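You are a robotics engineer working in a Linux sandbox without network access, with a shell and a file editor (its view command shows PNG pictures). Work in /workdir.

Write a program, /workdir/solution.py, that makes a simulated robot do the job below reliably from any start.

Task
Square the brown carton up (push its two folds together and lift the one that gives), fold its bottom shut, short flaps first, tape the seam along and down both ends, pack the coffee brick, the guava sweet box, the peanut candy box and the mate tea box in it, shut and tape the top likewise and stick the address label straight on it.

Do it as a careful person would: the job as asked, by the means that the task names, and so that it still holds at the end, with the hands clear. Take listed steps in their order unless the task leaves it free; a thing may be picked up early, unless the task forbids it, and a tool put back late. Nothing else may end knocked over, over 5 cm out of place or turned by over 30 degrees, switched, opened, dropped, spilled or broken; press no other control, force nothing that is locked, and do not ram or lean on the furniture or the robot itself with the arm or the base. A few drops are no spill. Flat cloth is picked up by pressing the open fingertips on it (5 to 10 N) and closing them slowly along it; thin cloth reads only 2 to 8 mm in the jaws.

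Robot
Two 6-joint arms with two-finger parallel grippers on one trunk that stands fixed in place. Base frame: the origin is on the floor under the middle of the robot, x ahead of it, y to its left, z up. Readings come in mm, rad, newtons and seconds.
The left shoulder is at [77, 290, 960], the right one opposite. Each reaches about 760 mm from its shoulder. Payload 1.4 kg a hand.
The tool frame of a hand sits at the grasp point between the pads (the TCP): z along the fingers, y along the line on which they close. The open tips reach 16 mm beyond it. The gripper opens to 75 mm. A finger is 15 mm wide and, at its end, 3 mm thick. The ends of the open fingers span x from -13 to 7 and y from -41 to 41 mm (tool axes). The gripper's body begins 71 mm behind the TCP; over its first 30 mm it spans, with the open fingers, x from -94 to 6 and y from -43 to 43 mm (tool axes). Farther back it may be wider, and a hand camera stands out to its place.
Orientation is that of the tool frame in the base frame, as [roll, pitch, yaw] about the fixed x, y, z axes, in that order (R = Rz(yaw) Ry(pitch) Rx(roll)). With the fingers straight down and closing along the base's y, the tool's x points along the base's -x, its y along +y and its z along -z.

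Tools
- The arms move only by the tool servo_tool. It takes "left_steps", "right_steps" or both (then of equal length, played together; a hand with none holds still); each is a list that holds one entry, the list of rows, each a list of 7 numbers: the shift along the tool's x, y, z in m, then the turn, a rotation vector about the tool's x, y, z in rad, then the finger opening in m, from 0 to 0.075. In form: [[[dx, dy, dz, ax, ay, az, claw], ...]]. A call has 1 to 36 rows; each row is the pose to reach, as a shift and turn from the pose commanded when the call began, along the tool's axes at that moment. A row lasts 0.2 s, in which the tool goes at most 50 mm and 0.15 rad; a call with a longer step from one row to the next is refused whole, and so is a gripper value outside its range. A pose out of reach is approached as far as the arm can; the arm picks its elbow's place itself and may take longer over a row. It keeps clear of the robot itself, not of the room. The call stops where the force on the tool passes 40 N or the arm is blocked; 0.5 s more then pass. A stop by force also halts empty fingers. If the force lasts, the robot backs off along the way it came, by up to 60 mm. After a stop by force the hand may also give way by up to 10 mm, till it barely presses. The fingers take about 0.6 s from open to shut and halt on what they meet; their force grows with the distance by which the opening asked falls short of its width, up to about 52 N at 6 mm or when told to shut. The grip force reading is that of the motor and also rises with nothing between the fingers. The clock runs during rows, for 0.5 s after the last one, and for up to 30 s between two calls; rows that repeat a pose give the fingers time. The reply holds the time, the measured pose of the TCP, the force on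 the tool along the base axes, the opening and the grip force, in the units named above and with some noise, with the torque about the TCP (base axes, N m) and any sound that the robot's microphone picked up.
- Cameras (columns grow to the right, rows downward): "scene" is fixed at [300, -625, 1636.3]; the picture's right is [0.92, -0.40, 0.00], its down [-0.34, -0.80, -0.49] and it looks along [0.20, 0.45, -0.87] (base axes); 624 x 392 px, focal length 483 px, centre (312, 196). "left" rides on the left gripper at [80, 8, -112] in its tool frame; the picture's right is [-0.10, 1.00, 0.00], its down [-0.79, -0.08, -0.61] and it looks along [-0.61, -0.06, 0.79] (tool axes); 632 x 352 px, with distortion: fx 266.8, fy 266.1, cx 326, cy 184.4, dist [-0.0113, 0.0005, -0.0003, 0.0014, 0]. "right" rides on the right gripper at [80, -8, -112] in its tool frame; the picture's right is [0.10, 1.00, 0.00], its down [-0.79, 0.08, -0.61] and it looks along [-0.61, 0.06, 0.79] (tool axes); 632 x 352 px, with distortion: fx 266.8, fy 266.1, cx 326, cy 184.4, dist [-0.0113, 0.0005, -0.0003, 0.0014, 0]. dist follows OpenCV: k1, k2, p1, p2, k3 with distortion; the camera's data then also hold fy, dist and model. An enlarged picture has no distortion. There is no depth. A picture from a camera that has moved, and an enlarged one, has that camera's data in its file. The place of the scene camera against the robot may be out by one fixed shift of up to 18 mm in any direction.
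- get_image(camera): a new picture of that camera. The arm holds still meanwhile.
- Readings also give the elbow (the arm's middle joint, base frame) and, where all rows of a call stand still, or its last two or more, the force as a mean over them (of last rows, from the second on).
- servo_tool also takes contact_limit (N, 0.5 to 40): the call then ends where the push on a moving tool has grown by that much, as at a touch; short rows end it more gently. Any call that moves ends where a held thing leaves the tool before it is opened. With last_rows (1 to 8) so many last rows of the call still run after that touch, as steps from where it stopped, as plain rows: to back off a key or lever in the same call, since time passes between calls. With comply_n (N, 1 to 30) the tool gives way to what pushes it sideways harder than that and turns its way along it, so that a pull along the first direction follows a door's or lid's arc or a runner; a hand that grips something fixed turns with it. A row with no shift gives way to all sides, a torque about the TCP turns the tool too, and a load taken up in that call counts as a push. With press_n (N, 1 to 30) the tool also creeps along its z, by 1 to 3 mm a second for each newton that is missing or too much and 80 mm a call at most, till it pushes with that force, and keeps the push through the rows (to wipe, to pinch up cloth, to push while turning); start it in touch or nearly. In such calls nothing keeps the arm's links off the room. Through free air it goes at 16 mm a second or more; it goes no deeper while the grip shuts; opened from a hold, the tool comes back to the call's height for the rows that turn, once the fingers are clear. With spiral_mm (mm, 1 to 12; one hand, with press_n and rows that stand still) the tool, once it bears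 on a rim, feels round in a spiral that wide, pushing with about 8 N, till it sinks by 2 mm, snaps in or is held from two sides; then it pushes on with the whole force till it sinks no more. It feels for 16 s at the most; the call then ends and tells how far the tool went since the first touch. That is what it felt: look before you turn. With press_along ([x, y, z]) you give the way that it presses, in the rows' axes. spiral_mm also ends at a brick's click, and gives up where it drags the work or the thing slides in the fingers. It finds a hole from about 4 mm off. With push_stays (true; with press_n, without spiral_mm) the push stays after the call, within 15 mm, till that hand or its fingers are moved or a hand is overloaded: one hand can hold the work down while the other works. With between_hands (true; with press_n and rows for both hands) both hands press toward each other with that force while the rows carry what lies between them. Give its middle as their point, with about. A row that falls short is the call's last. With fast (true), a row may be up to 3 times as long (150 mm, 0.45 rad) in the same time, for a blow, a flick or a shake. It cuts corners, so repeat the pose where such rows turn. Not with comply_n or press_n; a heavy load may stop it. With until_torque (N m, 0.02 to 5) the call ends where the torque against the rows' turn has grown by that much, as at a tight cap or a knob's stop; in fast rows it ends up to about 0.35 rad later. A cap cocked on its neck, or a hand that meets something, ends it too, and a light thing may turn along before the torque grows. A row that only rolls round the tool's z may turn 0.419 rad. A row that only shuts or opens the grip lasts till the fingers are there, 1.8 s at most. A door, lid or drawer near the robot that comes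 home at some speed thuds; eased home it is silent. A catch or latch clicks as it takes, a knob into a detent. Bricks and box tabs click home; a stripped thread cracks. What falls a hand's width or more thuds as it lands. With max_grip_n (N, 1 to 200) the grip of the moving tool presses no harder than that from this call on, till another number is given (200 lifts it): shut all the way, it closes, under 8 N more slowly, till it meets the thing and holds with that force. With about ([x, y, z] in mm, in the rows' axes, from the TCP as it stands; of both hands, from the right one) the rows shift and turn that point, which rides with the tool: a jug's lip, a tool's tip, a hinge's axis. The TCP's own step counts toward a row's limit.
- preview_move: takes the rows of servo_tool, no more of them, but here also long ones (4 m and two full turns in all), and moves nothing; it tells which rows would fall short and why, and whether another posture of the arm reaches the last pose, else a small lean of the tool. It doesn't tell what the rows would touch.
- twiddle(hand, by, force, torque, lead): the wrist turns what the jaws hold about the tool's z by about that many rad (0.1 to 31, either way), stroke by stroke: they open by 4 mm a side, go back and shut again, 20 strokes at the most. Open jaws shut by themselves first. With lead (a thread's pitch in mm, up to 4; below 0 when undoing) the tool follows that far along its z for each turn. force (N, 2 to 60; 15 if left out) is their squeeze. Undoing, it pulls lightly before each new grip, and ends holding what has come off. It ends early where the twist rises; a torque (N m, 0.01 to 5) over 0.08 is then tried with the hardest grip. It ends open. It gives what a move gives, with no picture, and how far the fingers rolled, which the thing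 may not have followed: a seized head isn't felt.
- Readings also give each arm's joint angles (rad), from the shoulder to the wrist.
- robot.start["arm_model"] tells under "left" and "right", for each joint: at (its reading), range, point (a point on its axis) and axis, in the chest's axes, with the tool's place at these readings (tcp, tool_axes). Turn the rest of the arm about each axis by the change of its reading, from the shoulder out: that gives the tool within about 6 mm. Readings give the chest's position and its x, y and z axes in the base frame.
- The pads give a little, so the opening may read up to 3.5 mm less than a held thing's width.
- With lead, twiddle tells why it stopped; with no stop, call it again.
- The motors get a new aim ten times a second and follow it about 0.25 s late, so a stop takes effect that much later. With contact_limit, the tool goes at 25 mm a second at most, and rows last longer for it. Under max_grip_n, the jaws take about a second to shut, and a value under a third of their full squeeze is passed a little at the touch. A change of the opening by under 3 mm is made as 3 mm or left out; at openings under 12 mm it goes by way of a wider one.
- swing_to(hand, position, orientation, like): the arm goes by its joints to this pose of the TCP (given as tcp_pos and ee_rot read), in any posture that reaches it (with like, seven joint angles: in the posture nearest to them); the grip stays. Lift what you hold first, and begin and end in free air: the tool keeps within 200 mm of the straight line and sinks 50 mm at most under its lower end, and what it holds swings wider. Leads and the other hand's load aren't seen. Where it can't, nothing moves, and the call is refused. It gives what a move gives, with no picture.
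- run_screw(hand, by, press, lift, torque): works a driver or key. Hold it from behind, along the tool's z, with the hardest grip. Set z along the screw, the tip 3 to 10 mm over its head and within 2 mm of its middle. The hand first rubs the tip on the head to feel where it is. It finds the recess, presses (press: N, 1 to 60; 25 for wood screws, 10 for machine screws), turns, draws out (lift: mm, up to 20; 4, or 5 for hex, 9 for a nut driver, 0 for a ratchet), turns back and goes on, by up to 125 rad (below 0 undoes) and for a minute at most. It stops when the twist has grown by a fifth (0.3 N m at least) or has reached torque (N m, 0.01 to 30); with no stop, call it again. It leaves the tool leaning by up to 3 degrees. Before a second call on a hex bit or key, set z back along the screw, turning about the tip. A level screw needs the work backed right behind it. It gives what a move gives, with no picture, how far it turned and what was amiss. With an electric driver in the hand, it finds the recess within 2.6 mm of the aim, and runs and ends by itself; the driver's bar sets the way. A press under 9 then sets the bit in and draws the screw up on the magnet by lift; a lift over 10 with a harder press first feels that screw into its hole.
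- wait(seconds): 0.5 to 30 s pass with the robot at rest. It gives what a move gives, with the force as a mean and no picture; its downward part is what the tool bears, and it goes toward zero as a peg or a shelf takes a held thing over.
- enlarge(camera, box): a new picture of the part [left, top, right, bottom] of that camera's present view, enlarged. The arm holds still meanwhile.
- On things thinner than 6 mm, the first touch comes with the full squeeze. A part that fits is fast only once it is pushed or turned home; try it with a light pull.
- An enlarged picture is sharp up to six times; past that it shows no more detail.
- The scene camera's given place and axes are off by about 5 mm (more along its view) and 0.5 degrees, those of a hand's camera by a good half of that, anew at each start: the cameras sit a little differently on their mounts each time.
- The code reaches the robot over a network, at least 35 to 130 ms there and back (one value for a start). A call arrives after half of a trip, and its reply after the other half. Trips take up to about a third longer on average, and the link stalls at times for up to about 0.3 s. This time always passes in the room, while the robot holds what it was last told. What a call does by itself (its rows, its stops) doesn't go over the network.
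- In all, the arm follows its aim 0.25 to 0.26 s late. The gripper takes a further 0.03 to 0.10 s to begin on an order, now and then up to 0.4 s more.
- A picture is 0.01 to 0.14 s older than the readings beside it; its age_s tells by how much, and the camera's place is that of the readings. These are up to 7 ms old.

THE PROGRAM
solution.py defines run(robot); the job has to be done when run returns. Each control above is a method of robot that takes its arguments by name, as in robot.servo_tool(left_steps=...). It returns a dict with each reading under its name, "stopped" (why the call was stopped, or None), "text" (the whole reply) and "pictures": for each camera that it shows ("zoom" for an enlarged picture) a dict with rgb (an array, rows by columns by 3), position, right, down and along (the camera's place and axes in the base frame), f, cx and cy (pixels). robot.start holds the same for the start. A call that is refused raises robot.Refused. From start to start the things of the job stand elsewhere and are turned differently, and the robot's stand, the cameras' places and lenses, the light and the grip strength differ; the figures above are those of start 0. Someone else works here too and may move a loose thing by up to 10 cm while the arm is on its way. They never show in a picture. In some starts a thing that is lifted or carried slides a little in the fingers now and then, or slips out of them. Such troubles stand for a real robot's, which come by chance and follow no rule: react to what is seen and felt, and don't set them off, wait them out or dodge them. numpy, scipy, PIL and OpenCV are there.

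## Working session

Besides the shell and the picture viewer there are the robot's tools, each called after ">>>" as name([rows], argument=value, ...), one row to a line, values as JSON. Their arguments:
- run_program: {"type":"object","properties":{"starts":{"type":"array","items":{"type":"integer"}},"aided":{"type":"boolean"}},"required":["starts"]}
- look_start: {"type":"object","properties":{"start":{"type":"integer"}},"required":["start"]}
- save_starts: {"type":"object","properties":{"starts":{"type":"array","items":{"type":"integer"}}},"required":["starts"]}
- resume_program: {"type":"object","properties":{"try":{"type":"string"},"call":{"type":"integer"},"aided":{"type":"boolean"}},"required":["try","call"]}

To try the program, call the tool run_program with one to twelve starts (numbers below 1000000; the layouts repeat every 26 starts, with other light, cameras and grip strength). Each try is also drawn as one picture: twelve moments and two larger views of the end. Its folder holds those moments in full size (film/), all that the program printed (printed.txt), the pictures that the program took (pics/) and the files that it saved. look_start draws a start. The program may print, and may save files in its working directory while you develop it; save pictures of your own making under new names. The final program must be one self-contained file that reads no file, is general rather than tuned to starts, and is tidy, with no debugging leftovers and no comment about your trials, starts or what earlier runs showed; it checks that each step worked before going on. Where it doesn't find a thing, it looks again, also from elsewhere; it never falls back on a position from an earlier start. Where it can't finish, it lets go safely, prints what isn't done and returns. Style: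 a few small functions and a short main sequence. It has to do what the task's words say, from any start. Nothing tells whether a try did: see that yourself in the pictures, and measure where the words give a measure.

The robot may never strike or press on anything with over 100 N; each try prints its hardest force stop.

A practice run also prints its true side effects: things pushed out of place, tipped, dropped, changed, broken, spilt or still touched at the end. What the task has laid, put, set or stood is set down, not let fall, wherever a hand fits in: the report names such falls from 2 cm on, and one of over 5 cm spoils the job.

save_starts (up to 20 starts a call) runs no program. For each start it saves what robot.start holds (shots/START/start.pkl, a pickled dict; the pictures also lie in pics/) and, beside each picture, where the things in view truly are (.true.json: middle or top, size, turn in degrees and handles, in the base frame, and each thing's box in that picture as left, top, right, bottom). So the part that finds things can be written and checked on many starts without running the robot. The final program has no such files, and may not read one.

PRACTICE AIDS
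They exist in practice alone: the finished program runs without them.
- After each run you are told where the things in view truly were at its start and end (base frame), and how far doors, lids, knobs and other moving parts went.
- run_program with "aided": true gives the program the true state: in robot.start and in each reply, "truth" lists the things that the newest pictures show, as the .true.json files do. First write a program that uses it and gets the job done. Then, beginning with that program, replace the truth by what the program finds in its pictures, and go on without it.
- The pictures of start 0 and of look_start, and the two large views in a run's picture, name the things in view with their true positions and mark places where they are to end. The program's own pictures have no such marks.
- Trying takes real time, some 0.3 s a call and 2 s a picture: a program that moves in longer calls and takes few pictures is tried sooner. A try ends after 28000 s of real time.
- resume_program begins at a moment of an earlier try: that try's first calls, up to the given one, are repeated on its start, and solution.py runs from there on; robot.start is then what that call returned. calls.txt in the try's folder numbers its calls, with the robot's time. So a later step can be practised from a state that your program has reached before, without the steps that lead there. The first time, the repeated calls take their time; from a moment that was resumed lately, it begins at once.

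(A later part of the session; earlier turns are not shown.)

>>> run_program(starts=[0,1,2,3,4,5,6,7,8,9,10,11], aided=true)

```text
start 0: the program ran to its end; ended at 105 s after 67 calls; force stops 0; side effects: none; picture: runs/078_start0/film.png
truly, at the start (base frame, mm): brown carton middle [520.0, -203.0, 742.0], turned -100.0 degrees; coffee brick middle [478.0, 60.0, 764.0], turned 93.0 degrees; brown carton inside top [476.0, -195.0, 818.0], turned -100.0 degrees; guava sweet box middle [476.0, 160.0, 761.0], turned 88.0 degrees; peanut candy box middle [392.0, 59.0, 763.0], turned 90.0 degrees; mate tea box middle [390.0, 159.0, 764.0], turned 94.0 degrees; address label middle [611.0, 29.0, 815.0], turned -99.0 degrees; pantry tray middle [434.0, 110.0, 746.0], turned 91.0 degrees; brown carton left bottom flap middle [441.0, -163.0, 748.0], turned to 0.0 degrees (shut 90.0, open 0.0); brown carton front bottom flap middle [433.0, -187.0, 742.0], turned to 0.0 degrees (shut 90.0, open 0.0); brown carton back bottom flap middle [407.0, -335.0, 751.0], turned to 0.0 degrees (shut 90.0, open 0.0); brown carton left wall middle [525.0, -178.0, 748.0], turned to 2.0 degrees (shut 90.0, open 0.0); brown carton right bottom flap middle [407.0, -360.0, 744.0], turned to -0.0 degrees (shut 90.0, open 0.0); brown carton back wall middle [495.0, -350.0, 751.0], turned to 178.0 degrees (shut 90.0, open 0.0); brown carton left top flap middle [608.0, -193.0, 748.0], turned to 0.0 degrees (shut 90.0, open 0.0); brown carton front top flap middle [608.0, -218.0, 742.0], turned to 0.0 degrees (shut 90.0, open 0.0)
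truly, at the end (base frame, mm): brown carton middle [520.0, -203.0, 742.0], turned -100.0 degrees; coffee brick middle [478.0, 60.0, 764.0], turned 93.0 degrees; brown carton inside top [476.0, -195.0, 818.0], turned -100.0 degrees; guava sweet box middle [476.0, 160.0, 761.0], turned 88.0 degrees; peanut candy box middle [392.0, 59.0, 763.0], turned 90.0 degrees; mate tea box middle [390.0, 159.0, 764.0], turned 94.0 degrees; address label middle [611.0, 29.0, 815.0], turned -99.0 degrees; brown carton right bottom flap middle [407.0, -360.0, 744.0], turned to -0.0 degrees (shut 90.0, open 0.0); brown carton back bottom flap middle [407.0, -335.0, 751.0], turned to 0.0 degrees (shut 90.0, open 0.0); brown carton right wall middle [490.0, -375.0, 744.0], turned to 2.0 degrees (shut 90.0, open 0.0); brown carton back wall middle [495.0, -350.0, 751.0], turned to 178.0 degrees (shut 90.0, open 0.0); red tape gun middle [529.0, -576.0, 769.0], turned -21.0 degrees; brown carton front bottom flap middle [433.0, -187.0, 742.0], turned to 0.0 degrees (shut 90.0, open 0.0); brown carton right top flap middle [574.0, -390.0, 744.0], turned to -0.0 degrees (shut 90.0, open 0.0)
truly, parts that move: brown carton left bottom flap turns from 90 (shut) to 0 (open) degrees: 0 at the start, 0 to 0 on the way, 0 at the end; brown carton front bottom flap turns from 90 (shut) to 0 (open) degrees: 0 at the start, 0 to 0 on the way, 0 at the end; brown carton back bottom flap turns from 90 (shut) to 0 (open) degrees: 0 at the start, 0 to 0 on the way, 0 at the end; brown carton left wall turns from 90 (shut) to 0 (open) degrees: 2 at the start, 2 to 2 on the way, 2 at the end; brown carton right bottom flap turns from 90 (shut) to 0 (open) degrees: -0 at the start, -0 to -0 on the way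, -0 at the end; brown carton back wall turns from 90 (shut) to 0 (open) degrees: 178 at the start, 178 to 178 on the way, 178 at the end; brown carton left top flap turns from 90 (shut) to 0 (open) degrees: 0 at the start, 0 to 0 on the way, 0 at the end; brown carton front top flap turns from 90 (shut) to 0 (open) degrees: 0 at the start, 0 to 0 on the way, 0 at the end

start 1: the program ran to its end; ended at 1 s after 2 calls; force stops 0; side effects: none; picture: runs/078_start1/film.png
truly, at the start (base frame, mm): brown carton middle [426.0, -95.0, 742.0], turned -87.0 degrees; coffee brick middle [372.0, 210.0, 764.0], turned -88.0 degrees; brown carton inside top [382.0, -97.0, 818.0], turned -87.0 degrees; guava sweet box middle [372.0, 110.0, 761.0], turned -93.0 degrees; peanut candy box middle [458.0, 210.0, 763.0], turned -91.0 degrees; mate tea box middle [458.0, 110.0, 764.0], turned -87.0 degrees; address label middle [570.0, 156.0, 815.0], turned -80.0 degrees; brown carton left bottom flap middle [340.0, -74.0, 748.0], turned to 0.0 degrees (shut 90.0, open 0.0); brown carton front bottom flap middle [337.0, -100.0, 742.0], turned to 0.0 degrees (shut 90.0, open 0.0); brown carton left wall middle [425.0, -70.0, 748.0], turned to 2.0 degrees (shut 90.0, open 0.0); brown carton back bottom flap middle [345.0, -249.0, 751.0], turned to 0.0 degrees (shut 90.0, open 0.0); brown carton back wall middle [434.0, -245.0, 751.0], turned to 178.0 degrees (shut 90.0, open 0.0); brown carton left top flap middle [510.0, -66.0, 748.0], turned to 0.0 degrees (shut 90.0, open 0.0); brown carton front top flap middle [515.0, -91.0, 742.0], turned to 0.0 degrees (shut 90.0, open 0.0); brown carton back top flap middle [523.0, -240.0, 751.0], turned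 to 0.0 degrees (shut 90.0, open 0.0); pantry tray middle [415.0, 160.0, 746.0], turned -90.0 degrees
truly, at the end (base frame, mm): brown carton middle [426.0, -95.0, 742.0], turned -87.0 degrees; coffee brick middle [372.0, 210.0, 764.0], turned -88.0 degrees; brown carton inside top [382.0, -97.0, 818.0], turned -87.0 degrees; guava sweet box middle [372.0, 110.0, 761.0], turned -93.0 degrees; peanut candy box middle [458.0, 210.0, 763.0], turned -91.0 degrees; mate tea box middle [458.0, 110.0, 764.0], turned -87.0 degrees; address label middle [570.0, 156.0, 815.0], turned -80.0 degrees; brown carton left bottom flap middle [340.0, -74.0, 748.0], turned to 0.0 degrees (shut 90.0, open 0.0); brown carton front bottom flap middle [337.0, -100.0, 742.0], turned to 0.0 degrees (shut 90.0, open 0.0); brown carton left wall middle [425.0, -70.0, 748.0], turned to 2.0 degrees (shut 90.0, open 0.0); brown carton back bottom flap middle [345.0, -249.0, 751.0], turned to 0.0 degrees (shut 90.0, open 0.0); brown carton back wall middle [434.0, -245.0, 751.0], turned to 178.0 degrees (shut 90.0, open 0.0); brown carton left top flap middle [510.0, -66.0, 748.0], turned to 0.0 degrees (shut 90.0, open 0.0); brown carton front top flap middle [515.0, -91.0, 742.0], turned to 0.0 degrees (shut 90.0, open 0.0); brown carton back top flap middle [523.0, -240.0, 751.0], turned to 0.0 degrees (shut 90.0, open 0.0); pantry tray middle [415.0, 160.0, 746.0], turned -90.0 degrees
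truly, parts that move: brown carton left bottom flap turns from 90 (shut) to 0 (open) degrees: 0 at the start, 0 to 0 on the way, 0 at the end; brown carton front bottom flap turns from 90 (shut) to 0 (open) degrees: 0 at the start, 0 to 0 on the way, 0 at the end; brown carton left wall turns from 90 (shut) to 0 (open) degrees: 2 at the start, 2 to 2 on the way, 2 at the end; brown carton back bottom flap turns from 90 (shut) to 0 (open) degrees: 0 at the start, 0 to 0 on the way, 0 at the end; brown carton back wall turns from 90 (shut) to 0 (open) degrees: 178 at the start, 178 to 178 on the way, 178 at the end; brown carton left top flap turns from 90 (shut) to 0 (open) degrees: 0 at the start, 0 to 0 on the way, 0 at the end; brown carton front top flap turns from 90 (shut) to 0 (open) degrees: 0 at the start, 0 to 0 on the way, 0 at the end; brown carton back top flap turns from 90 (shut) to 0 (open) degrees: 0 at the start, 0 to 0 on the way, 0 at the end

start 2: the program ran to its end; ended at 1 s after 2 calls; force stops 0; side effects: none; picture: runs/078_start2/film.png
truly, at the start (base frame, mm): brown carton middle [431.0, -190.0, 742.0], turned -90.0 degrees; coffee brick middle [374.0, 162.0, 764.0], turned -94.0 degrees; brown carton inside top [386.0, -190.0, 818.0], turned -90.0 degrees; guava sweet box middle [363.0, 63.0, 761.0], turned -99.0 degrees; peanut candy box middle [460.0, 153.0, 763.0], turned -97.0 degrees; mate tea box middle [449.0, 53.0, 764.0], turned -93.0 degrees; address label middle [576.0, 83.0, 815.0], turned -113.0 degrees; brown carton left bottom flap middle [346.0, -166.0, 748.0], turned to 0.0 degrees (shut 90.0, open 0.0); brown carton front bottom flap middle [342.0, -191.0, 742.0], turned to 0.0 degrees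 (shut 90.0, open 0.0); pantry tray middle [412.0, 108.0, 746.0], turned -96.0 degrees; brown carton left wall middle [431.0, -165.0, 748.0], turned to 2.0 degrees (shut 90.0, open 0.0); brown carton back bottom flap middle [343.0, -341.0, 751.0], turned to 0.0 degrees (shut 90.0, open 0.0); brown carton right bottom flap middle [348.0, -366.0, 744.0], turned to -0.0 degrees (shut 90.0, open 0.0); brown carton back wall middle [432.0, -340.0, 751.0], turned to 178.0 degrees (shut 90.0, open 0.0); brown carton right wall middle [433.0, -365.0, 744.0], turned to 2.0 degrees (shut 90.0, open 0.0); brown carton left top flap middle [516.0, -164.0, 748.0], turned to 0.0 degrees (shut 90.0, open 0.0)
truly, at the end (base frame, mm): brown carton middle [431.0, -190.0, 742.0], turned -90.0 degrees; coffee brick middle [374.0, 162.0, 764.0], turned -94.0 degrees; brown carton inside top [386.0, -190.0, 818.0], turned -90.0 degrees; guava sweet box middle [363.0, 63.0, 761.0], turned -99.0 degrees; peanut candy box middle [460.0, 153.0, 763.0], turned -97.0 degrees; mate tea box middle [449.0, 53.0, 764.0], turned -93.0 degrees; address label middle [576.0, 83.0, 815.0], turned -113.0 degrees; brown carton left bottom flap middle [346.0, -166.0, 748.0], turned to 0.0 degrees (shut 90.0, open 0.0); brown carton front bottom flap middle [342.0, -191.0, 742.0], turned to 0.0 degrees (shut 90.0, open 0.0); brown carton left wall middle [431.0, -165.0, 748.0], turned to 2.0 degrees (shut 90.0, open 0.0); pantry tray middle [412.0, 108.0, 746.0], turned -96.0 degrees; brown carton back bottom flap middle [343.0, -341.0, 751.0], turned to 0.0 degrees (shut 90.0, open 0.0); brown carton right bottom flap middle [348.0, -366.0, 744.0], turned to -0.0 degrees (shut 90.0, open 0.0); brown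 carton back wall middle [432.0, -340.0, 751.0], turned to 178.0 degrees (shut 90.0, open 0.0); brown carton right wall middle [433.0, -365.0, 744.0], turned to 2.0 degrees (shut 90.0, open 0.0); brown carton left top flap middle [516.0, -164.0, 748.0], turned to 0.0 degrees (shut 90.0, open 0.0)
truly, parts that move: brown carton left bottom flap turns from 90 (shut) to 0 (open) degrees: 0 at the start, 0 to 0 on the way, 0 at the end; brown carton front bottom flap turns from 90 (shut) to 0 (open) degrees: 0 at the start, 0 to 0 on the way, 0 at the end; brown carton left wall turns from 90 (shut) to 0 (open) degrees: 2 at the start, 2 to 2 on the way, 2 at the end; brown carton back bottom flap turns from 90 (shut) to 0 (open) degrees: 0 at the start, 0 to 0 on the way, 0 at the end; brown carton right bottom flap turns from 90 (shut) to 0 (open) degrees: -0 at the start, -0 to -0 on the way, -0 at the end; brown carton back wall turns from 90 (shut) to 0 (open) degrees: 178 at the start, 178 to 178 on the way, 178 at the end; brown carton right wall turns from 90 (shut) to 0 (open) degrees: 2 at the start, 2 to 2 on the way, 2 at the end; brown carton left top flap turns from 90 (shut) to 0 (open) degrees: 0 at the start, 0 to 0 on the way, 0 at the end

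start 3: the program ran to its end; ended at 107 s after 67 calls; force stops 0; side effects: none; picture: runs/078_start3/film.png
truly, at the start (base frame, mm): brown carton middle [510.0, -150.0, 742.0], turned -90.0 degrees; coffee brick middle [400.0, 189.0, 764.0], turned -79.0 degrees; brown carton inside top [465.0, -150.0, 818.0], turned -90.0 degrees; guava sweet box middle [417.0, 90.0, 761.0], turned -84.0 degrees; peanut candy box middle [485.0, 203.0, 763.0], turned -82.0 degrees; mate tea box middle [502.0, 105.0, 764.0], turned -78.0 degrees; address label middle [622.0, 100.0, 815.0], turned -90.0 degrees; pantry tray middle [451.0, 147.0, 746.0], turned -81.0 degrees; brown carton left bottom flap middle [425.0, -125.0, 748.0], turned to 0.0 degrees (shut 90.0, open 0.0); brown carton front bottom flap middle [421.0, -150.0, 742.0], turned to 0.0 degrees (shut 90.0, open 0.0); brown carton back bottom flap middle [421.0, -300.0, 751.0], turned to 0.0 degrees (shut 90.0, open 0.0); brown carton right bottom flap middle [425.0, -325.0, 744.0], turned to -0.0 degrees (shut 90.0, open 0.0); brown carton left wall middle [510.0, -125.0, 748.0], turned to 2.0 degrees (shut 90.0, open 0.0); brown carton back wall middle [510.0, -300.0, 751.0], turned to 178.0 degrees (shut 90.0, open 0.0); label feeder middle [655.0, 100.0, 777.0], turned -90.0 degrees; brown carton right wall middle [510.0, -325.0, 744.0], turned to 2.0 degrees (shut 90.0, open 0.0)
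truly, at the end (base frame, mm): brown carton middle [510.0, -150.0, 742.0], turned -90.0 degrees; coffee brick middle [400.0, 189.0, 764.0], turned -79.0 degrees; brown carton inside top [465.0, -150.0, 818.0], turned -90.0 degrees; guava sweet box middle [417.0, 90.0, 761.0], turned -84.0 degrees; peanut candy box middle [485.0, 203.0, 763.0], turned -82.0 degrees; mate tea box middle [502.0, 105.0, 764.0], turned -78.0 degrees; address label middle [622.0, 100.0, 815.0], turned -90.0 degrees; brown carton right bottom flap middle [425.0, -325.0, 744.0], turned to -0.0 degrees (shut 90.0, open 0.0); brown carton back bottom flap middle [421.0, -300.0, 751.0], turned to 0.0 degrees (shut 90.0, open 0.0); brown carton right wall middle [510.0, -325.0, 744.0], turned to 2.0 degrees (shut 90.0, open 0.0); red tape gun middle [539.0, -500.0, 769.0], turned 0.0 degrees; brown carton back wall middle [510.0, -300.0, 751.0], turned to 178.0 degrees (shut 90.0, open 0.0); brown carton front bottom flap middle [421.0, -150.0, 742.0], turned to 0.0 degrees (shut 90.0, open 0.0)
truly, parts that move: brown carton left bottom flap turns from 90 (shut) to 0 (open) degrees: 0 at the start, 0 to 0 on the way, 0 at the end; brown carton front bottom flap turns from 90 (shut) to 0 (open) degrees: 0 at the start, 0 to 0 on the way, 0 at the end; brown carton back bottom flap turns from 90 (shut) to 0 (open) degrees: 0 at the start, 0 to 0 on the way, 0 at the end; brown carton right bottom flap turns from 90 (shut) to 0 (open) degrees: -0 at the start, -0 to -0 on the way, -0 at the end; brown carton left wall turns from 90 (shut) to 0 (open) degrees: 2 at the start, 2 to 2 on the way, 2 at the end; brown carton back wall turns from 90 (shut) to 0 (open) degrees: 178 at the start, 178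 to 178 on the way, 178 at the end; brown carton right wall turns from 90 (shut) to 0 (open) degrees: 2 at the start, 2 to 2 on the way, 2 at the end; brown carton left top flap turns from 90 (shut) to 0 (open) degrees: 0 at the start, 0 to 0 on the way, 0 at the end

start 4: the program ran to its end; ended at 1 s after 2 calls; force stops 0; side effects: none; picture: runs/078_start4/film.png
truly, at the start (base frame, mm): brown carton middle [481.0, -140.0, 742.0], turned -95.0 degrees; coffee brick middle [390.0, 188.0, 764.0], turned -88.0 degrees; brown carton inside top [436.0, -137.0, 818.0], turned -95.0 degrees; guava sweet box middle [390.0, 88.0, 761.0], turned -93.0 degrees; peanut candy box middle [476.0, 188.0, 763.0], turned -91.0 degrees; mate tea box middle [476.0, 88.0, 764.0], turned -87.0 degrees; address label middle [576.0, 141.0, 815.0], turned -85.0 degrees; brown carton left bottom flap middle [398.0, -108.0, 748.0], turned to 0.0 degrees (shut 90.0, open 0.0); brown carton front bottom flap middle [392.0, -133.0, 742.0], turned to 0.0 degrees (shut 90.0, open 0.0); brown carton left wall middle [483.0, -115.0, 748.0], turned to 2.0 degrees (shut 90.0, open 0.0); brown carton back bottom flap middle [380.0, -282.0, 751.0], turned to 0.0 degrees (shut 90.0, open 0.0); pantry tray middle [433.0, 138.0, 746.0], turned -90.0 degrees; brown carton right bottom flap middle [381.0, -308.0, 744.0], turned to -0.0 degrees (shut 90.0, open 0.0); brown carton back wall middle [468.0, -290.0, 751.0], turned to 178.0 degrees (shut 90.0, open 0.0); brown carton left top flap middle [567.0, -122.0, 748.0], turned to 0.0 degrees (shut 90.0, open 0.0); brown carton right wall middle [466.0, -315.0, 744.0], turned to 2.0 degrees (shut 90.0, open 0.0)
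truly, at the end (base frame, mm): brown carton middle [481.0, -140.0, 742.0], turned -95.0 degrees; coffee brick middle [390.0, 188.0, 764.0], turned -88.0 degrees; brown carton inside top [436.0, -137.0, 818.0], turned -95.0 degrees; guava sweet box middle [390.0, 88.0, 761.0], turned -93.0 degrees; peanut candy box middle [476.0, 188.0, 763.0], turned -91.0 degrees; mate tea box middle [476.0, 88.0, 764.0], turned -87.0 degrees; address label middle [576.0, 141.0, 815.0], turned -85.0 degrees; brown carton left bottom flap middle [398.0, -108.0, 748.0], turned to 0.0 degrees (shut 90.0, open 0.0); brown carton front bottom flap middle [392.0, -133.0, 742.0], turned to 0.0 degrees (shut 90.0, open 0.0); brown carton left wall middle [483.0, -115.0, 748.0], turned to 2.0 degrees (shut 90.0, open 0.0); brown carton back bottom flap middle [380.0, -282.0, 751.0], turned to 0.0 degrees (shut 90.0, open 0.0); pantry tray middle [433.0, 138.0, 746.0], turned -90.0 degrees; brown carton right bottom flap middle [381.0, -308.0, 744.0], turned to -0.0 degrees (shut 90.0, open 0.0); brown carton back wall middle [468.0, -290.0, 751.0], turned to 178.0 degrees (shut 90.0, open 0.0); brown carton left top flap middle [567.0, -122.0, 748.0], turned to 0.0 degrees (shut 90.0, open 0.0); brown carton right wall middle [466.0, -315.0, 744.0], turned to 2.0 degrees (shut 90.0, open 0.0)
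truly, parts that move: brown carton left bottom flap turns from 90 (shut) to 0 (open) degrees: 0 at the start, 0 to 0 on the way, 0 at the end; brown carton front bottom flap turns from 90 (shut) to 0 (open) degrees: 0 at the start, 0 to 0 on the way, 0 at the end; brown carton left wall turns from 90 (shut) to 0 (open) degrees: 2 at the start, 2 to 2 on the way, 2 at the end; brown carton back bottom flap turns from 90 (shut) to 0 (open) degrees: 0 at the start, 0 to 0 on the way, 0 at the end; brown carton right bottom flap turns from 90 (shut) to 0 (open) degrees: -0 at the start, -0 to -0 on the way, -0 at the end; brown carton back wall turns from 90 (shut) to 0 (open) degrees: 178 at the start, 178 to 178 on the way, 178 at the end; brown carton left top flap turns from 90 (shut) to 0 (open) degrees: 0 at the start, 0 to 0 on the way, 0 at the end; brown carton right wall turns from 90 (shut) to 0 (open) degrees: 2 at the start, 2 to 2 on the way, 2 at the end

start 5: the program ran to its end; ended at 104 s after 67 calls; force stops 0; side effects: none; picture: runs/078_start5/film.png
truly, at the start (base frame, mm): coffee brick middle [322.0, 60.0, 764.0], turned -88.0 degrees; brown carton inside top [383.0, -222.0, 818.0], turned -88.0 degrees; guava sweet box middle [322.0, -40.0, 761.0], turned -93.0 degrees; peanut candy box middle [408.0, 60.0, 763.0], turned -91.0 degrees; mate tea box middle [408.0, -40.0, 764.0], turned -87.0 degrees; address label middle [522.0, 0.0, 815.0], turned -90.0 degrees; brown carton left bottom flap middle [342.0, -198.0, 748.0], turned to 0.0 degrees (shut 90.0, open 0.0); brown carton front bottom flap middle [339.0, -224.0, 742.0], turned to 0.0 degrees (shut 90.0, open 0.0); brown carton left wall middle [427.0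, -195.0, 748.0], turned to 2.0 degrees (shut 90.0, open 0.0); brown carton back bottom flap middle [344.0, -373.0, 751.0], turned to 0.0 degrees (shut 90.0, open 0.0); brown carton back wall middle [433.0, -370.0, 751.0], turned to 178.0 degrees (shut 90.0, open 0.0); brown carton left top flap middle [512.0, -192.0, 748.0], turned to 0.0 degrees (shut 90.0, open 0.0); brown carton front top flap middle [516.0, -217.0, 742.0], turned to 0.0 degrees (shut 90.0, open 0.0); brown carton right bottom flap middle [349.0, -398.0, 744.0], turned to -0.0 degrees (shut 90.0, open 0.0); brown carton right wall middle [434.0, -396.0, 744.0], turned to 2.0 degrees (shut 90.0, open 0.0); brown carton back top flap middle [522.0, -367.0, 751.0], turned to 0.0 degrees (shut 90.0, open 0.0)
truly, at the end (base frame, mm): brown carton middle [428.0, -220.0, 742.0], turned -88.0 degrees; coffee brick middle [322.0, 60.0, 764.0], turned -88.0 degrees; brown carton inside top [383.0, -222.0, 818.0], turned -88.0 degrees; guava sweet box middle [322.0, -40.0, 761.0], turned -93.0 degrees; peanut candy box middle [408.0, 60.0, 763.0], turned -91.0 degrees; mate tea box middle [408.0, -40.0, 764.0], turned -87.0 degrees; address label middle [522.0, 0.0, 815.0], turned -90.0 degrees; brown carton right bottom flap middle [349.0, -398.0, 744.0], turned to -0.0 degrees (shut 90.0, open 0.0); brown carton back bottom flap middle [344.0, -373.0, 751.0], turned to 0.0 degrees (shut 90.0, open 0.0); brown carton right wall middle [434.0, -396.0, 744.0], turned to 2.0 degrees (shut 90.0, open 0.0); brown carton back wall middle [433.0, -370.0, 751.0], turned to 178.0 degrees (shut 90.0, open 0.0); red tape gun middle [439.0, -600.0, 769.0], turned 0.0 degrees; brown carton front bottom flap middle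 [339.0, -224.0, 742.0], turned to 0.0 degrees (shut 90.0, open 0.0); brown carton left bottom flap middle [342.0, -198.0, 748.0], turned to 0.0 degrees (shut 90.0, open 0.0); brown carton right top flap middle [519.0, -392.0, 744.0], turned to -0.0 degrees (shut 90.0, open 0.0); brown carton back top flap middle [522.0, -367.0, 751.0], turned to 0.0 degrees (shut 90.0, open 0.0)
truly, parts that move: brown carton left bottom flap turns from 90 (shut) to 0 (open) degrees: 0 at the start, 0 to 0 on the way, 0 at the end; brown carton front bottom flap turns from 90 (shut) to 0 (open) degrees: 0 at the start, 0 to 0 on the way, 0 at the end; brown carton left wall turns from 90 (shut) to 0 (open) degrees: 2 at the start, 2 to 2 on the way, 2 at the end; brown carton back bottom flap turns from 90 (shut) to 0 (open) degrees: 0 at the start, 0 to 0 on the way, 0 at the end; brown carton back wall turns from 90 (shut) to 0 (open) degrees: 178 at the start, 178 to 178 on the way, 178 at the end; brown carton left top flap turns from 90 (shut) to 0 (open) degrees: 0 at the start, 0 to 0 on the way, 0 at the end; brown carton front top flap turns from 90 (shut) to 0 (open) degrees: 0 at the start, 0 to 0 on the way, 0 at the end; brown carton right bottom flap turns from 90 (shut) to 0 (open) degrees: -0 at the start, -0 to -0 on the way, -0 at the end

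start 6: the program ran to its end; ended at 105 s after 67 calls; force stops 0; side effects: none; picture: runs/078_start6/film.png
truly, at the start (base frame, mm): brown carton middle [410.0, -250.0, 742.0], turned -90.0 degrees; coffee brick middle [404.0, 14.0, 764.0], turned 99.0 degrees; brown carton inside top [365.0, -250.0, 818.0], turned -90.0 degrees; guava sweet box middle [391.0, 113.0, 761.0], turned 94.0 degrees; peanut candy box middle [319.0, 3.0, 763.0], turned 96.0 degrees; mate tea box middle [306.0, 102.0, 764.0], turned 100.0 degrees; address label middle [522.0, 0.0, 815.0], turned -90.0 degrees; brown carton left bottom flap middle [325.0, -225.0, 748.0], turned to 0.0 degrees (shut 90.0, open 0.0); brown carton front bottom flap middle [321.0, -250.0, 742.0], turned to 0.0 degrees (shut 90.0, open 0.0); brown carton left wall middle [410.0, -225.0, 748.0], turned to 2.0 degrees (shut 90.0, open 0.0); brown carton back bottom flap middle [321.0, -400.0, 751.0], turned to 0.0 degrees (shut 90.0, open 0.0); brown carton left top flap middle [495.0, -225.0, 748.0], turned to 0.0 degrees (shut 90.0, open 0.0); brown carton back wall middle [410.0, -400.0, 751.0], turned to 178.0 degrees (shut 90.0, open 0.0); brown carton front top flap middle [499.0, -250.0, 742.0], turned to 0.0 degrees (shut 90.0, open 0.0); brown carton back top flap middle [499.0, -400.0, 751.0], turned to 0.0 degrees (shut 90.0, open 0.0); pantry tray middle [355.0, 58.0, 746.0], turned 97.0 degrees
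truly, at the end (base frame, mm): brown carton middle [410.0, -250.0, 742.0], turned -90.0 degrees; coffee brick middle [404.0, 14.0, 764.0], turned 99.0 degrees; brown carton inside top [365.0, -250.0, 818.0], turned -90.0 degrees; guava sweet box middle [391.0, 113.0, 761.0], turned 94.0 degrees; peanut candy box middle [319.0, 3.0, 763.0], turned 96.0 degrees; mate tea box middle [306.0, 102.0, 764.0], turned 100.0 degrees; address label middle [522.0, 0.0, 815.0], turned -90.0 degrees; brown carton back bottom flap middle [321.0, -400.0, 751.0], turned to 0.0 degrees (shut 90.0, open 0.0); brown carton back wall middle [410.0, -400.0, 751.0], turned to 178.0 degrees (shut 90.0, open 0.0); red tape gun middle [439.0, -600.0, 769.0], turned 0.0 degrees; brown carton front bottom flap middle [321.0, -250.0, 742.0], turned to 0.0 degrees (shut 90.0, open 0.0); brown carton left bottom flap middle [325.0, -225.0, 748.0], turned to 0.0 degrees (shut 90.0, open 0.0); brown carton back top flap middle [499.0, -400.0, 751.0], turned to 0.0 degrees (shut 90.0, open 0.0); brown carton left wall middle [410.0, -225.0, 748.0], turned to 2.0 degrees (shut 90.0, open 0.0); brown carton front top flap middle [499.0, -250.0, 742.0], turned to 0.0 degrees (shut 90.0, open 0.0)
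truly, parts that move: brown carton left bottom flap turns from 90 (shut) to 0 (open) degrees: 0 at the start, 0 to 0 on the way, 0 at the end; brown carton front bottom flap turns from 90 (shut) to 0 (open) degrees: 0 at the start, 0 to 0 on the way, 0 at the end; brown carton left wall turns from 90 (shut) to 0 (open) degrees: 2 at the start, 2 to 2 on the way, 2 at the end; brown carton back bottom flap turns from 90 (shut) to 0 (open) degrees: 0 at the start, 0 to 0 on the way, 0 at the end; brown carton left top flap turns from 90 (shut) to 0 (open) degrees: 0 at the start, 0 to 0 on the way, 0 at the end; brown carton back wall turns from 90 (shut) to 0 (open) degrees: 178 at the start, 178 to 178 on the way, 178 at the end; brown carton front top flap turns from 90 (shut) to 0 (open) degrees: 0 at the start, 0 to 0 on the way, 0 at the end; brown carton back top flap turns from 90 (shut) to 0 (open) degrees: 0 at the start, 0 to 0 on the way, 0 at the end

start 7: the program ran to its end; ended at 107 s after 67 calls; force stops 0; side effects: none; picture: runs/078_start7/film.png
truly, at the start (base frame, mm): coffee brick middle [417.0, 106.0, 764.0], turned -175.0 degrees; brown carton inside top [335.0, -199.0, 818.0], turned -103.0 degrees; guava sweet box middle [317.0, 100.0, 761.0], turned 180.0 degrees; peanut candy box middle [422.0, 20.0, 763.0], turned -178.0 degrees; mate tea box middle [322.0, 14.0, 764.0], turned -174.0 degrees; address label middle [527.0, 51.0, 815.0], turned -86.0 degrees; brown carton left bottom flap middle [301.0, -166.0, 748.0], turned to 0.0 degrees (shut 90.0, open 0.0); brown carton front bottom flap middle [292.0, -189.0, 742.0], turned to 0.0 degrees (shut 90.0, open 0.0); brown carton left wall middle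 [384.0, -185.0, 748.0], turned to 2.0 degrees (shut 90.0, open 0.0); brown carton back bottom flap middle [258.0, -335.0, 751.0], turned to 0.0 degrees (shut 90.0, open 0.0); brown carton back wall middle [344.0, -355.0, 751.0], turned to 178.0 degrees (shut 90.0, open 0.0); brown carton left top flap middle [467.0, -204.0, 748.0], turned to 0.0 degrees (shut 90.0, open 0.0); brown carton front top flap middle [465.0, -229.0, 742.0], turned to 0.0 degrees (shut 90.0, open 0.0); brown carton right wall middle [339.0, -380.0, 744.0], turned to 2.0 degrees (shut 90.0, open 0.0); brown carton back top flap middle [431.0, -375.0, 751.0], turned to 0.0 degrees (shut 90.0, open 0.0); pantry tray middle [369.0, 60.0, 746.0], turned -177.0 degrees
truly, at the end (base frame, mm): brown carton middle [378.0, -209.0, 742.0], turned -103.0 degrees; coffee brick middle [417.0, 106.0, 764.0], turned -175.0 degrees; brown carton inside top [335.0, -199.0, 818.0], turned -103.0 degrees; guava sweet box middle [317.0, 100.0, 761.0], turned 180.0 degrees; peanut candy box middle [422.0, 20.0, 763.0], turned -178.0 degrees; mate tea box middle [322.0, 14.0, 764.0], turned -174.0 degrees; address label middle [527.0, 51.0, 815.0], turned -86.0 degrees; brown carton right bottom flap middle [256.0, -361.0, 744.0], turned to -0.0 degrees (shut 90.0, open 0.0); brown carton back bottom flap middle [258.0, -335.0, 751.0], turned to 0.0 degrees (shut 90.0, open 0.0); brown carton right wall middle [339.0, -380.0, 744.0], turned to 2.0 degrees (shut 90.0, open 0.0); brown carton back wall middle [344.0, -355.0, 751.0], turned to 178.0 degrees (shut 90.0, open 0.0); brown carton right top flap middle [421.0, -399.0, 744.0], turned to -0.0 degrees (shut 90.0, open 0.0); red tape gun middle [434.0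, -537.0, 769.0], turned -9.0 degrees; brown carton back top flap middle [431.0, -375.0, 751.0], turned to 0.0 degrees (shut 90.0, open 0.0); brown carton front bottom flap middle [292.0, -189.0, 742.0], turned to 0.0 degrees (shut 90.0, open 0.0); brown carton left bottom flap middle [301.0, -166.0, 748.0], turned to 0.0 degrees (shut 90.0, open 0.0)
truly, parts that move: brown carton left bottom flap turns from 90 (shut) to 0 (open) degrees: 0 at the start, 0 to 0 on the way, 0 at the end; brown carton front bottom flap turns from 90 (shut) to 0 (open) degrees: 0 at the start, 0 to 0 on the way, 0 at the end; brown carton left wall turns from 90 (shut) to 0 (open) degrees: 2 at the start, 2 to 2 on the way, 2 at the end; brown carton back bottom flap turns from 90 (shut) to 0 (open) degrees: 0 at the start, 0 to 0 on the way, 0 at the end; brown carton back wall turns from 90 (shut) to 0 (open) degrees: 178 at the start, 178 to 178 on the way, 178 at the end; brown carton left top flap turns from 90 (shut) to 0 (open) degrees: 0 at the start, 0 to 0 on the way, 0 at the end; brown carton front top flap turns from 90 (shut) to 0 (open) degrees: 0 at the start, 0 to 0 on the way, 0 at the end; brown carton right wall turns from 90 (shut) to 0 (open) degrees: 2 at the start, 2 to 2 on the way, 2 at the end

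start 8: the program ran to its end; ended at 1 s after 2 calls; force stops 0; side effects: none; picture: runs/078_start8/film.png
truly, at the start (base frame, mm): brown carton middle [368.0, -245.0, 742.0], turned -102.0 degrees; coffee brick middle [416.0, 25.0, 764.0], turned 174.0 degrees; brown carton inside top [324.0, -235.0, 818.0], turned -102.0 degrees; guava sweet box middle [317.0, 38.0, 761.0], turned 169.0 degrees; peanut candy box middle [405.0, -60.0, 763.0], turned 171.0 degrees; mate tea box middle [305.0, -47.0, 764.0], turned 175.0 degrees; address label middle [526.0, -43.0, 815.0], turned -83.0 degrees; brown carton back wall middle [337.0, -391.0, 751.0], turned to 178.0 degrees (shut 90.0, open 0.0); brown carton left wall middle [373.0, -220.0, 748.0], turned to 2.0 degrees (shut 90.0, open 0.0); brown carton back bottom flap middle [250.0, -373.0, 751.0], turned to 0.0 degrees (shut 90.0, open 0.0); brown carton front bottom flap middle [281.0, -226.0, 742.0], turned to 0.0 degrees (shut 90.0, open 0.0); brown carton left bottom flap middle [290.0, -202.0, 748.0], turned to 0.0 degrees (shut 90.0, open 0.0); brown carton back top flap middle [423.0, -410.0, 751.0], turned to 0.0 degrees (shut 90.0, open 0.0); brown carton left top flap middle [456.0, -238.0, 748.0], turned to 0.0 degrees (shut 90.0, open 0.0); brown carton front top flap middle [455.0, -263.0, 742.0], turned to 0.0 degrees (shut 90.0, open 0.0); red tape gun middle [451.0, -576.0, 769.0], turned -6.0 degrees
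truly, at the end (base frame, mm): brown carton middle [368.0, -245.0, 742.0], turned -102.0 degrees; coffee brick middle [416.0, 25.0, 764.0], turned 174.0 degrees; brown carton inside top [324.0, -235.0, 818.0], turned -102.0 degrees; guava sweet box middle [317.0, 38.0, 761.0], turned 169.0 degrees; peanut candy box middle [405.0, -60.0, 763.0], turned 171.0 degrees; mate tea box middle [305.0, -47.0, 764.0], turned 175.0 degrees; address label middle [526.0, -43.0, 815.0], turned -83.0 degrees; brown carton back wall middle [337.0, -391.0, 751.0], turned to 178.0 degrees (shut 90.0, open 0.0); brown carton left wall middle [373.0, -220.0, 748.0], turned to 2.0 degrees (shut 90.0, open 0.0); brown carton back bottom flap middle [250.0, -373.0, 751.0], turned to 0.0 degrees (shut 90.0, open 0.0); brown carton front bottom flap middle [281.0, -226.0, 742.0], turned to 0.0 degrees (shut 90.0, open 0.0); brown carton left bottom flap middle [290.0, -202.0, 748.0], turned to 0.0 degrees (shut 90.0, open 0.0); brown carton back top flap middle [423.0, -410.0, 751.0], turned to 0.0 degrees (shut 90.0, open 0.0); brown carton left top flap middle [456.0, -238.0, 748.0], turned to 0.0 degrees (shut 90.0, open 0.0); brown carton front top flap middle [455.0, -263.0, 742.0], turned to 0.0 degrees (shut 90.0, open 0.0); red tape gun middle [451.0, -576.0, 769.0], turned -6.0 degrees
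truly, parts that move: brown carton back wall turns from 90 (shut) to 0 (open) degrees: 178 at the start, 178 to 178 on the way, 178 at the end; brown carton left wall turns from 90 (shut) to 0 (open) degrees: 2 at the start, 2 to 2 on the way, 2 at the end; brown carton back bottom flap turns from 90 (shut) to 0 (open) degrees: 0 at the start, 0 to 0 on the way, 0 at the end; brown carton front bottom flap turns from 90 (shut) to 0 (open) degrees: 0 at the start, 0 to 0 on the way, 0 at the end; brown carton left bottom flap turns from 90 (shut) to 0 (open) degrees: 0 at the start, 0 to 0 on the way, 0 at the end; brown carton back top flap turns from 90 (shut) to 0 (open) degrees: 0 at the start, 0 to 0 on the way, 0 at the end; brown carton left top flap turns from 90 (shut) to 0 (open) degrees: 0 at the start, 0 to 0 on the way, 0 at the end; brown carton front top flap turns from 90 (shut) to 0 (open) degrees: 0 at the start, 0 to 0 on the way, 0 at the end

start 9: the program ran to its end; ended at 104 s after 67 calls; force stops 0; side effects: none; picture: runs/078_start9/film.png
truly, at the start (base frame, mm): brown carton middle [460.0, -200.0, 742.0], turned -90.0 degrees; coffee brick middle [460.0, -15.0, 764.0], turned 89.0 degrees; brown carton inside top [415.0, -200.0, 818.0], turned -90.0 degrees; guava sweet box middle [466.0, 85.0, 761.0], turned 84.0 degrees; peanut candy box middle [375.0, -11.0, 763.0], turned 86.0 degrees; mate tea box middle [380.0, 89.0, 764.0], turned 90.0 degrees; address label middle [572.0, 50.0, 815.0], turned -90.0 degrees; brown carton left bottom flap middle [375.0, -175.0, 748.0], turned to 0.0 degrees (shut 90.0, open 0.0); brown carton front bottom flap middle [371.0, -200.0, 742.0], turned to 0.0 degrees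 (shut 90.0, open 0.0); brown carton left wall middle [460.0, -175.0, 748.0], turned to 2.0 degrees (shut 90.0, open 0.0); brown carton back bottom flap middle [371.0, -350.0, 751.0], turned to 0.0 degrees (shut 90.0, open 0.0); brown carton back wall middle [460.0, -350.0, 751.0], turned to 178.0 degrees (shut 90.0, open 0.0); brown carton left top flap middle [545.0, -175.0, 748.0], turned to 0.0 degrees (shut 90.0, open 0.0); brown carton front top flap middle [549.0, -200.0, 742.0], turned to 0.0 degrees (shut 90.0, open 0.0); brown carton back top flap middle [549.0, -350.0, 751.0], turned to 0.0 degrees (shut 90.0, open 0.0); pantry tray middle [420.0, 37.0, 746.0], turned 87.0 degrees
truly, at the end (base frame, mm): brown carton middle [460.0, -200.0, 742.0], turned -90.0 degrees; coffee brick middle [460.0, -15.0, 764.0], turned 89.0 degrees; brown carton inside top [415.0, -200.0, 818.0], turned -90.0 degrees; guava sweet box middle [466.0, 85.0, 761.0], turned 84.0 degrees; peanut candy box middle [375.0, -11.0, 763.0], turned 86.0 degrees; mate tea box middle [380.0, 89.0, 764.0], turned 90.0 degrees; address label middle [572.0, 50.0, 815.0], turned -90.0 degrees; brown carton right bottom flap middle [375.0, -375.0, 744.0], turned to -0.0 degrees (shut 90.0, open 0.0); brown carton back bottom flap middle [371.0, -350.0, 751.0], turned to 0.0 degrees (shut 90.0, open 0.0); brown carton back wall middle [460.0, -350.0, 751.0], turned to 178.0 degrees (shut 90.0, open 0.0); red tape gun middle [489.0, -550.0, 769.0], turned 0.0 degrees; brown carton front bottom flap middle [371.0, -200.0, 742.0], turned to 0.0 degrees (shut 90.0, open 0.0); brown carton left bottom flap middle [375.0, -175.0, 748.0], turned to 0.0 degrees (shut 90.0, open 0.0); brown carton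 back top flap middle [549.0, -350.0, 751.0], turned to 0.0 degrees (shut 90.0, open 0.0); brown carton left wall middle [460.0, -175.0, 748.0], turned to 2.0 degrees (shut 90.0, open 0.0)
truly, parts that move: brown carton left bottom flap turns from 90 (shut) to 0 (open) degrees: 0 at the start, 0 to 0 on the way, 0 at the end; brown carton front bottom flap turns from 90 (shut) to 0 (open) degrees: 0 at the start, 0 to 0 on the way, 0 at the end; brown carton left wall turns from 90 (shut) to 0 (open) degrees: 2 at the start, 2 to 2 on the way, 2 at the end; brown carton back bottom flap turns from 90 (shut) to 0 (open) degrees: 0 at the start, 0 to 0 on the way, 0 at the end; brown carton back wall turns from 90 (shut) to 0 (open) degrees: 178 at the start, 178 to 178 on the way, 178 at the end; brown carton left top flap turns from 90 (shut) to 0 (open) degrees: 0 at the start, 0 to 0 on the way, 0 at the end; brown carton front top flap turns from 90 (shut) to 0 (open) degrees: 0 at the start, 0 to 0 on the way, 0 at the end; brown carton back top flap turns from 90 (shut) to 0 (open) degrees: 0 at the start, 0 to 0 on the way, 0 at the end

start 10: the program ran to its end; ended at 108 s after 67 calls; force stops 0; side effects: none; picture: runs/078_start10/film.png
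truly, at the start (base frame, mm): brown carton middle [394.0, -170.0, 742.0], turned -98.0 degrees; coffee brick middle [339.0, 158.0, 764.0], turned -101.0 degrees; brown carton inside top [350.0, -164.0, 818.0], turned -98.0 degrees; guava sweet box middle [316.0, 60.0, 761.0], turned -106.0 degrees; peanut candy box middle [422.0, 139.0, 763.0], turned -104.0 degrees; mate tea box middle [400.0, 41.0, 764.0], turned -100.0 degrees; address label middle [526.0, 20.0, 815.0], turned -90.0 degrees; brown carton left bottom flap middle [314.0, -134.0, 748.0], turned to 0.0 degrees (shut 90.0, open 0.0); brown carton front bottom flap middle [306.0, -158.0, 742.0], turned to 0.0 degrees (shut 90.0, open 0.0); brown carton left wall middle [398.0, -146.0, 748.0], turned to 2.0 degrees (shut 90.0, open 0.0); brown carton back bottom flap middle [285.0, -306.0, 751.0], turned to 0.0 degrees (shut 90.0, open 0.0); brown carton back wall middle [373.0, -319.0, 751.0], turned to 178.0 degrees (shut 90.0, open 0.0); brown carton right bottom flap middle [286.0, -332.0, 744.0], turned to -0.0 degrees (shut 90.0, open 0.0); brown carton right wall middle [370.0, -344.0, 744.0], turned to 2.0 degrees (shut 90.0, open 0.0); brown carton left top flap middle [482.0, -158.0, 748.0], turned to 0.0 degrees (shut 90.0, open 0.0); brown carton front top flap middle [482.0, -183.0, 742.0], turned to 0.0 degrees (shut 90.0, open 0.0)
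truly, at the end (base frame, mm): brown carton middle [394.0, -170.0, 742.0], turned -98.0 degrees; coffee brick middle [339.0, 158.0, 764.0], turned -101.0 degrees; brown carton inside top [350.0, -164.0, 818.0], turned -98.0 degrees; guava sweet box middle [316.0, 60.0, 761.0], turned -106.0 degrees; peanut candy box middle [422.0, 139.0, 763.0], turned -104.0 degrees; mate tea box middle [400.0, 41.0, 764.0], turned -100.0 degrees; address label middle [526.0, 20.0, 815.0], turned -90.0 degrees; brown carton right bottom flap middle [286.0, -332.0, 744.0], turned to -0.0 degrees (shut 90.0, open 0.0); brown carton back bottom flap middle [285.0, -306.0, 751.0], turned to 0.0 degrees (shut 90.0, open 0.0); brown carton right wall middle [370.0, -344.0, 744.0], turned to 2.0 degrees (shut 90.0, open 0.0); brown carton back wall middle [373.0, -319.0, 751.0], turned to 178.0 degrees (shut 90.0, open 0.0); red tape gun middle [423.0, -597.0, 769.0], turned 19.0 degrees; brown carton right top flap middle [454.0, -356.0, 744.0], turned to -0.0 degrees (shut 90.0, open 0.0); brown carton back top flap middle [461.0, -331.0, 751.0], turned to 0.0 degrees (shut 90.0, open 0.0); brown carton front bottom flap middle [306.0, -158.0, 742.0], turned to 0.0 degrees (shut 90.0, open 0.0); brown carton left bottom flap middle [314.0, -134.0, 748.0], turned to 0.0 degrees (shut 90.0, open 0.0)
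truly, parts that move: brown carton left bottom flap turns from 90 (shut) to 0 (open) degrees: 0 at the start, 0 to 0 on the way, 0 at the end; brown carton front bottom flap turns from 90 (shut) to 0 (open) degrees: 0 at the start, 0 to 0 on the way, 0 at the end; brown carton left wall turns from 90 (shut) to 0 (open) degrees: 2 at the start, 2 to 2 on the way, 2 at the end; brown carton back bottom flap turns from 90 (shut) to 0 (open) degrees: 0 at the start, 0 to 0 on the way, 0 at the end; brown carton back wall turns from 90 (shut) to 0 (open) degrees: 178 at the start, 178 to 178 on the way, 178 at the end; brown carton right bottom flap turns from 90 (shut) to 0 (open) degrees: -0 at the start, -0 to -0 on the way, -0 at the end; brown carton right wall turns from 90 (shut) to 0 (open) degrees: 2 at the start, 2 to 2 on the way, 2 at the end; brown carton left top flap turns from 90 (shut) to 0 (open) degrees: 0 at the start, 0 to 0 on the way, 0 at the end

start 11: the program ran to its end; ended at 1 s after 2 calls; force stops 0; side effects: none; picture: runs/078_start11/film.png
truly, at the start (base frame, mm): brown carton middle [398.0, -199.0, 742.0], turned -88.0 degrees; coffee brick middle [399.0, -22.0, 764.0], turned 83.0 degrees; brown carton inside top [353.0, -201.0, 818.0], turned -88.0 degrees; guava sweet box middle [416.0, 77.0, 761.0], turned 78.0 degrees; peanut candy box middle [314.0, -8.0, 763.0], turned 80.0 degrees; mate tea box middle [331.0, 91.0, 764.0], turned 84.0 degrees; address label middle [522.0, 50.0, 815.0], turned -90.0 degrees; brown carton left bottom flap middle [312.0, -177.0, 748.0], turned to 0.0 degrees (shut 90.0, open 0.0); brown carton front bottom flap middle [309.0, -202.0, 742.0], turned to 0.0 degrees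 (shut 90.0, open 0.0); brown carton left wall middle [397.0, -174.0, 748.0], turned to 2.0 degrees (shut 90.0, open 0.0); brown carton back bottom flap middle [313.0, -352.0, 751.0], turned to 0.0 degrees (shut 90.0, open 0.0); brown carton back wall middle [402.0, -349.0, 751.0], turned to 178.0 degrees (shut 90.0, open 0.0); brown carton right bottom flap middle [317.0, -377.0, 744.0], turned to -0.0 degrees (shut 90.0, open 0.0); brown carton left top flap middle [482.0, -172.0, 748.0], turned to 0.0 degrees (shut 90.0, open 0.0); brown carton front top flap middle [486.0, -197.0, 742.0], turned to 0.0 degrees (shut 90.0, open 0.0); brown carton back top flap middle [491.0, -347.0, 751.0], turned to 0.0 degrees (shut 90.0, open 0.0)
truly, at the end (base frame, mm): brown carton middle [398.0, -199.0, 742.0], turned -88.0 degrees; coffee brick middle [399.0, -22.0, 764.0], turned 83.0 degrees; brown carton inside top [353.0, -201.0, 818.0], turned -88.0 degrees; guava sweet box middle [416.0, 77.0, 761.0], turned 78.0 degrees; peanut candy box middle [314.0, -8.0, 763.0], turned 80.0 degrees; mate tea box middle [331.0, 91.0, 764.0], turned 84.0 degrees; address label middle [522.0, 50.0, 815.0], turned -90.0 degrees; brown carton left bottom flap middle [312.0, -177.0, 748.0], turned to 0.0 degrees (shut 90.0, open 0.0); brown carton front bottom flap middle [309.0, -202.0, 742.0], turned to 0.0 degrees (shut 90.0, open 0.0); brown carton left wall middle [397.0, -174.0, 748.0], turned to 2.0 degrees (shut 90.0, open 0.0); brown carton back bottom flap middle [313.0, -352.0, 751.0], turned to 0.0 degrees (shut 90.0, open 0.0); brown carton back wall middle [402.0, -349.0, 751.0], turned to 178.0 degrees (shut 90.0, open 0.0); brown carton right bottom flap middle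 [317.0, -377.0, 744.0], turned to -0.0 degrees (shut 90.0, open 0.0); brown carton left top flap middle [482.0, -172.0, 748.0], turned to 0.0 degrees (shut 90.0, open 0.0); brown carton front top flap middle [486.0, -197.0, 742.0], turned to 0.0 degrees (shut 90.0, open 0.0); brown carton back top flap middle [491.0, -347.0, 751.0], turned to 0.0 degrees (shut 90.0, open 0.0)
truly, parts that move: brown carton left bottom flap turns from 90 (shut) to 0 (open) degrees: 0 at the start, 0 to 0 on the way, 0 at the end; brown carton front bottom flap turns from 90 (shut) to 0 (open) degrees: 0 at the start, 0 to 0 on the way, 0 at the end; brown carton left wall turns from 90 (shut) to 0 (open) degrees: 2 at the start, 2 to 2 on the way, 2 at the end; brown carton back bottom flap turns from 90 (shut) to 0 (open) degrees: 0 at the start, 0 to 0 on the way, 0 at the end; brown carton back wall turns from 90 (shut) to 0 (open) degrees: 178 at the start, 178 to 178 on the way, 178 at the end; brown carton right bottom flap turns from 90 (shut) to 0 (open) degrees: -0 at the start, -0 to -0 on the way, -0 at the end; brown carton left top flap turns from 90 (shut) to 0 (open) degrees: 0 at the start, 0 to 0 on the way, 0 at the end; brown carton front top flap turns from 90 (shut) to 0 (open) degrees: 0 at the start, 0 to 0 on the way, 0 at the end
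```

```bash
cd /workdir; for s in 1 2 8; do cat runs/078_start$s/log.txt | cut -c1-250; cat runs/078_start$s/calls.txt | cut -c1-250; done; for s in 0 3 5 6 7 9 10; do cat runs/078_start$s/log.txt | cut -c1-200; done
```

```text
ways,jaws,hold,**o)
           ~~~~~~~~~~~~^^^^^^^^^^^^^^^^^^^^
  File "/workdir/dev/job.py", line 650, in play
    done = super().play(ways, jaws, hold, **options)
  File "/workdir/dev/job.py", line 336, in play
    reply = self.call("servo_tool", **steps, **options)
  File "/workdir/dev/shim.py", line 66, in call
    r=super().call(name,**a); s.n+=1; s.take(r)
  File "/workdir/dev/job.py", line 261, in call
    reply = getattr(self.robot, name)(**args)
           ~~~~~~~~~~~~^^
Refused: 0.0751 is not a number from 0 to 0.075

real 1 s, sim 1 s, 1 calls
1 0.8 s swing_to
ways,jaws,hold,**o)
           ~~~~~~~~~~~~^^^^^^^^^^^^^^^^^^^^
  File "/workdir/dev/job.py", line 650, in play
    done = super().play(ways, jaws, hold, **options)
  File "/workdir/dev/job.py", line 336, in play
    reply = self.call("servo_tool", **steps, **options)
  File "/workdir/dev/shim.py", line 66, in call
    r=super().call(name,**a); s.n+=1; s.take(r)
  File "/workdir/dev/job.py", line 261, in call
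    reply = getattr(self.robot, name)(**args)
           ~~~~~~~~~~~~^^
Refused: 0.0751 is not a number from 0 to 0.075

real 1 s, sim 1 s, 1 calls
1 0.8 s swing_to
ways,jaws,hold,**o)
           ~~~~~~~~~~~~^^^^^^^^^^^^^^^^^^^^
  File "/workdir/dev/job.py", line 650, in play
    done = super().play(ways, jaws, hold, **options)
  File "/workdir/dev/job.py", line 336, in play
    reply = self.call("servo_tool", **steps, **options)
  File "/workdir/dev/shim.py", line 66, in call
    r=super().call(name,**a); s.n+=1; s.take(r)
  File "/workdir/dev/job.py", line 261, in call
    reply = getattr(self.robot, name)(**args)
           ~~~~~~~~~~~~^^
Refused: 0.0752 is not a number from 0 to 0.075

real 1 s, sim 1 s, 1 calls
1 0.8 s swing_to
cal [ 0.3  0.5  0.1  1.5  1.3 -2.3] [-0.3  0.2  0.  -4.7 -0.7  2.1] 6609
CK 0 call 67
real 145 s, sim 105 s, 67 calls
cal [-0.3  0.1 -0.1 -3.6  0.1 -0.5] [-0.9  0.4 -0.2  3.5 -3.  -0.8] 6811
CK 0 call 67
real 154 s, sim 107 s, 67 calls
cal [ 0.   0.6 -0.4  0.  -0.9  0. ] [ 0.2  0.3  0.2 -0.5  1.8 -2.5] 5101
CK 0 call 67
real 147 s, sim 104 s, 67 calls
cal [ 0.4  0.1  0.2 -0.8  2.  -0.6] [ 0.5  0.1  0.4 -4.3  1.6 -2.5] 6328
CK 0 call 67
real 149 s, sim 104 s, 67 calls
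cal [-0.2  0.2 -0.  -0.8 -0.8  4.9] [-0.1  0.   0.4 -1.5  0.6 -0.9] 5137
CK 0 call 67
real 157 s, sim 107 s, 67 calls
cal [-0.1  0.7 -0.   0.2 -0.3 -1.2] [0.1 0.5 0.  2.7 0.  0.9] 5612
CK 0 call 67
real 146 s, sim 104 s, 67 calls
cal [ 0.2  0.1  0.2 -0.1  1.7 -2.1] [-0.2  0.1  0.4  1.2 -0.8 -3.1] 4920
CK 0 call 67
real 156 s, sim 108 s, 67 calls
```

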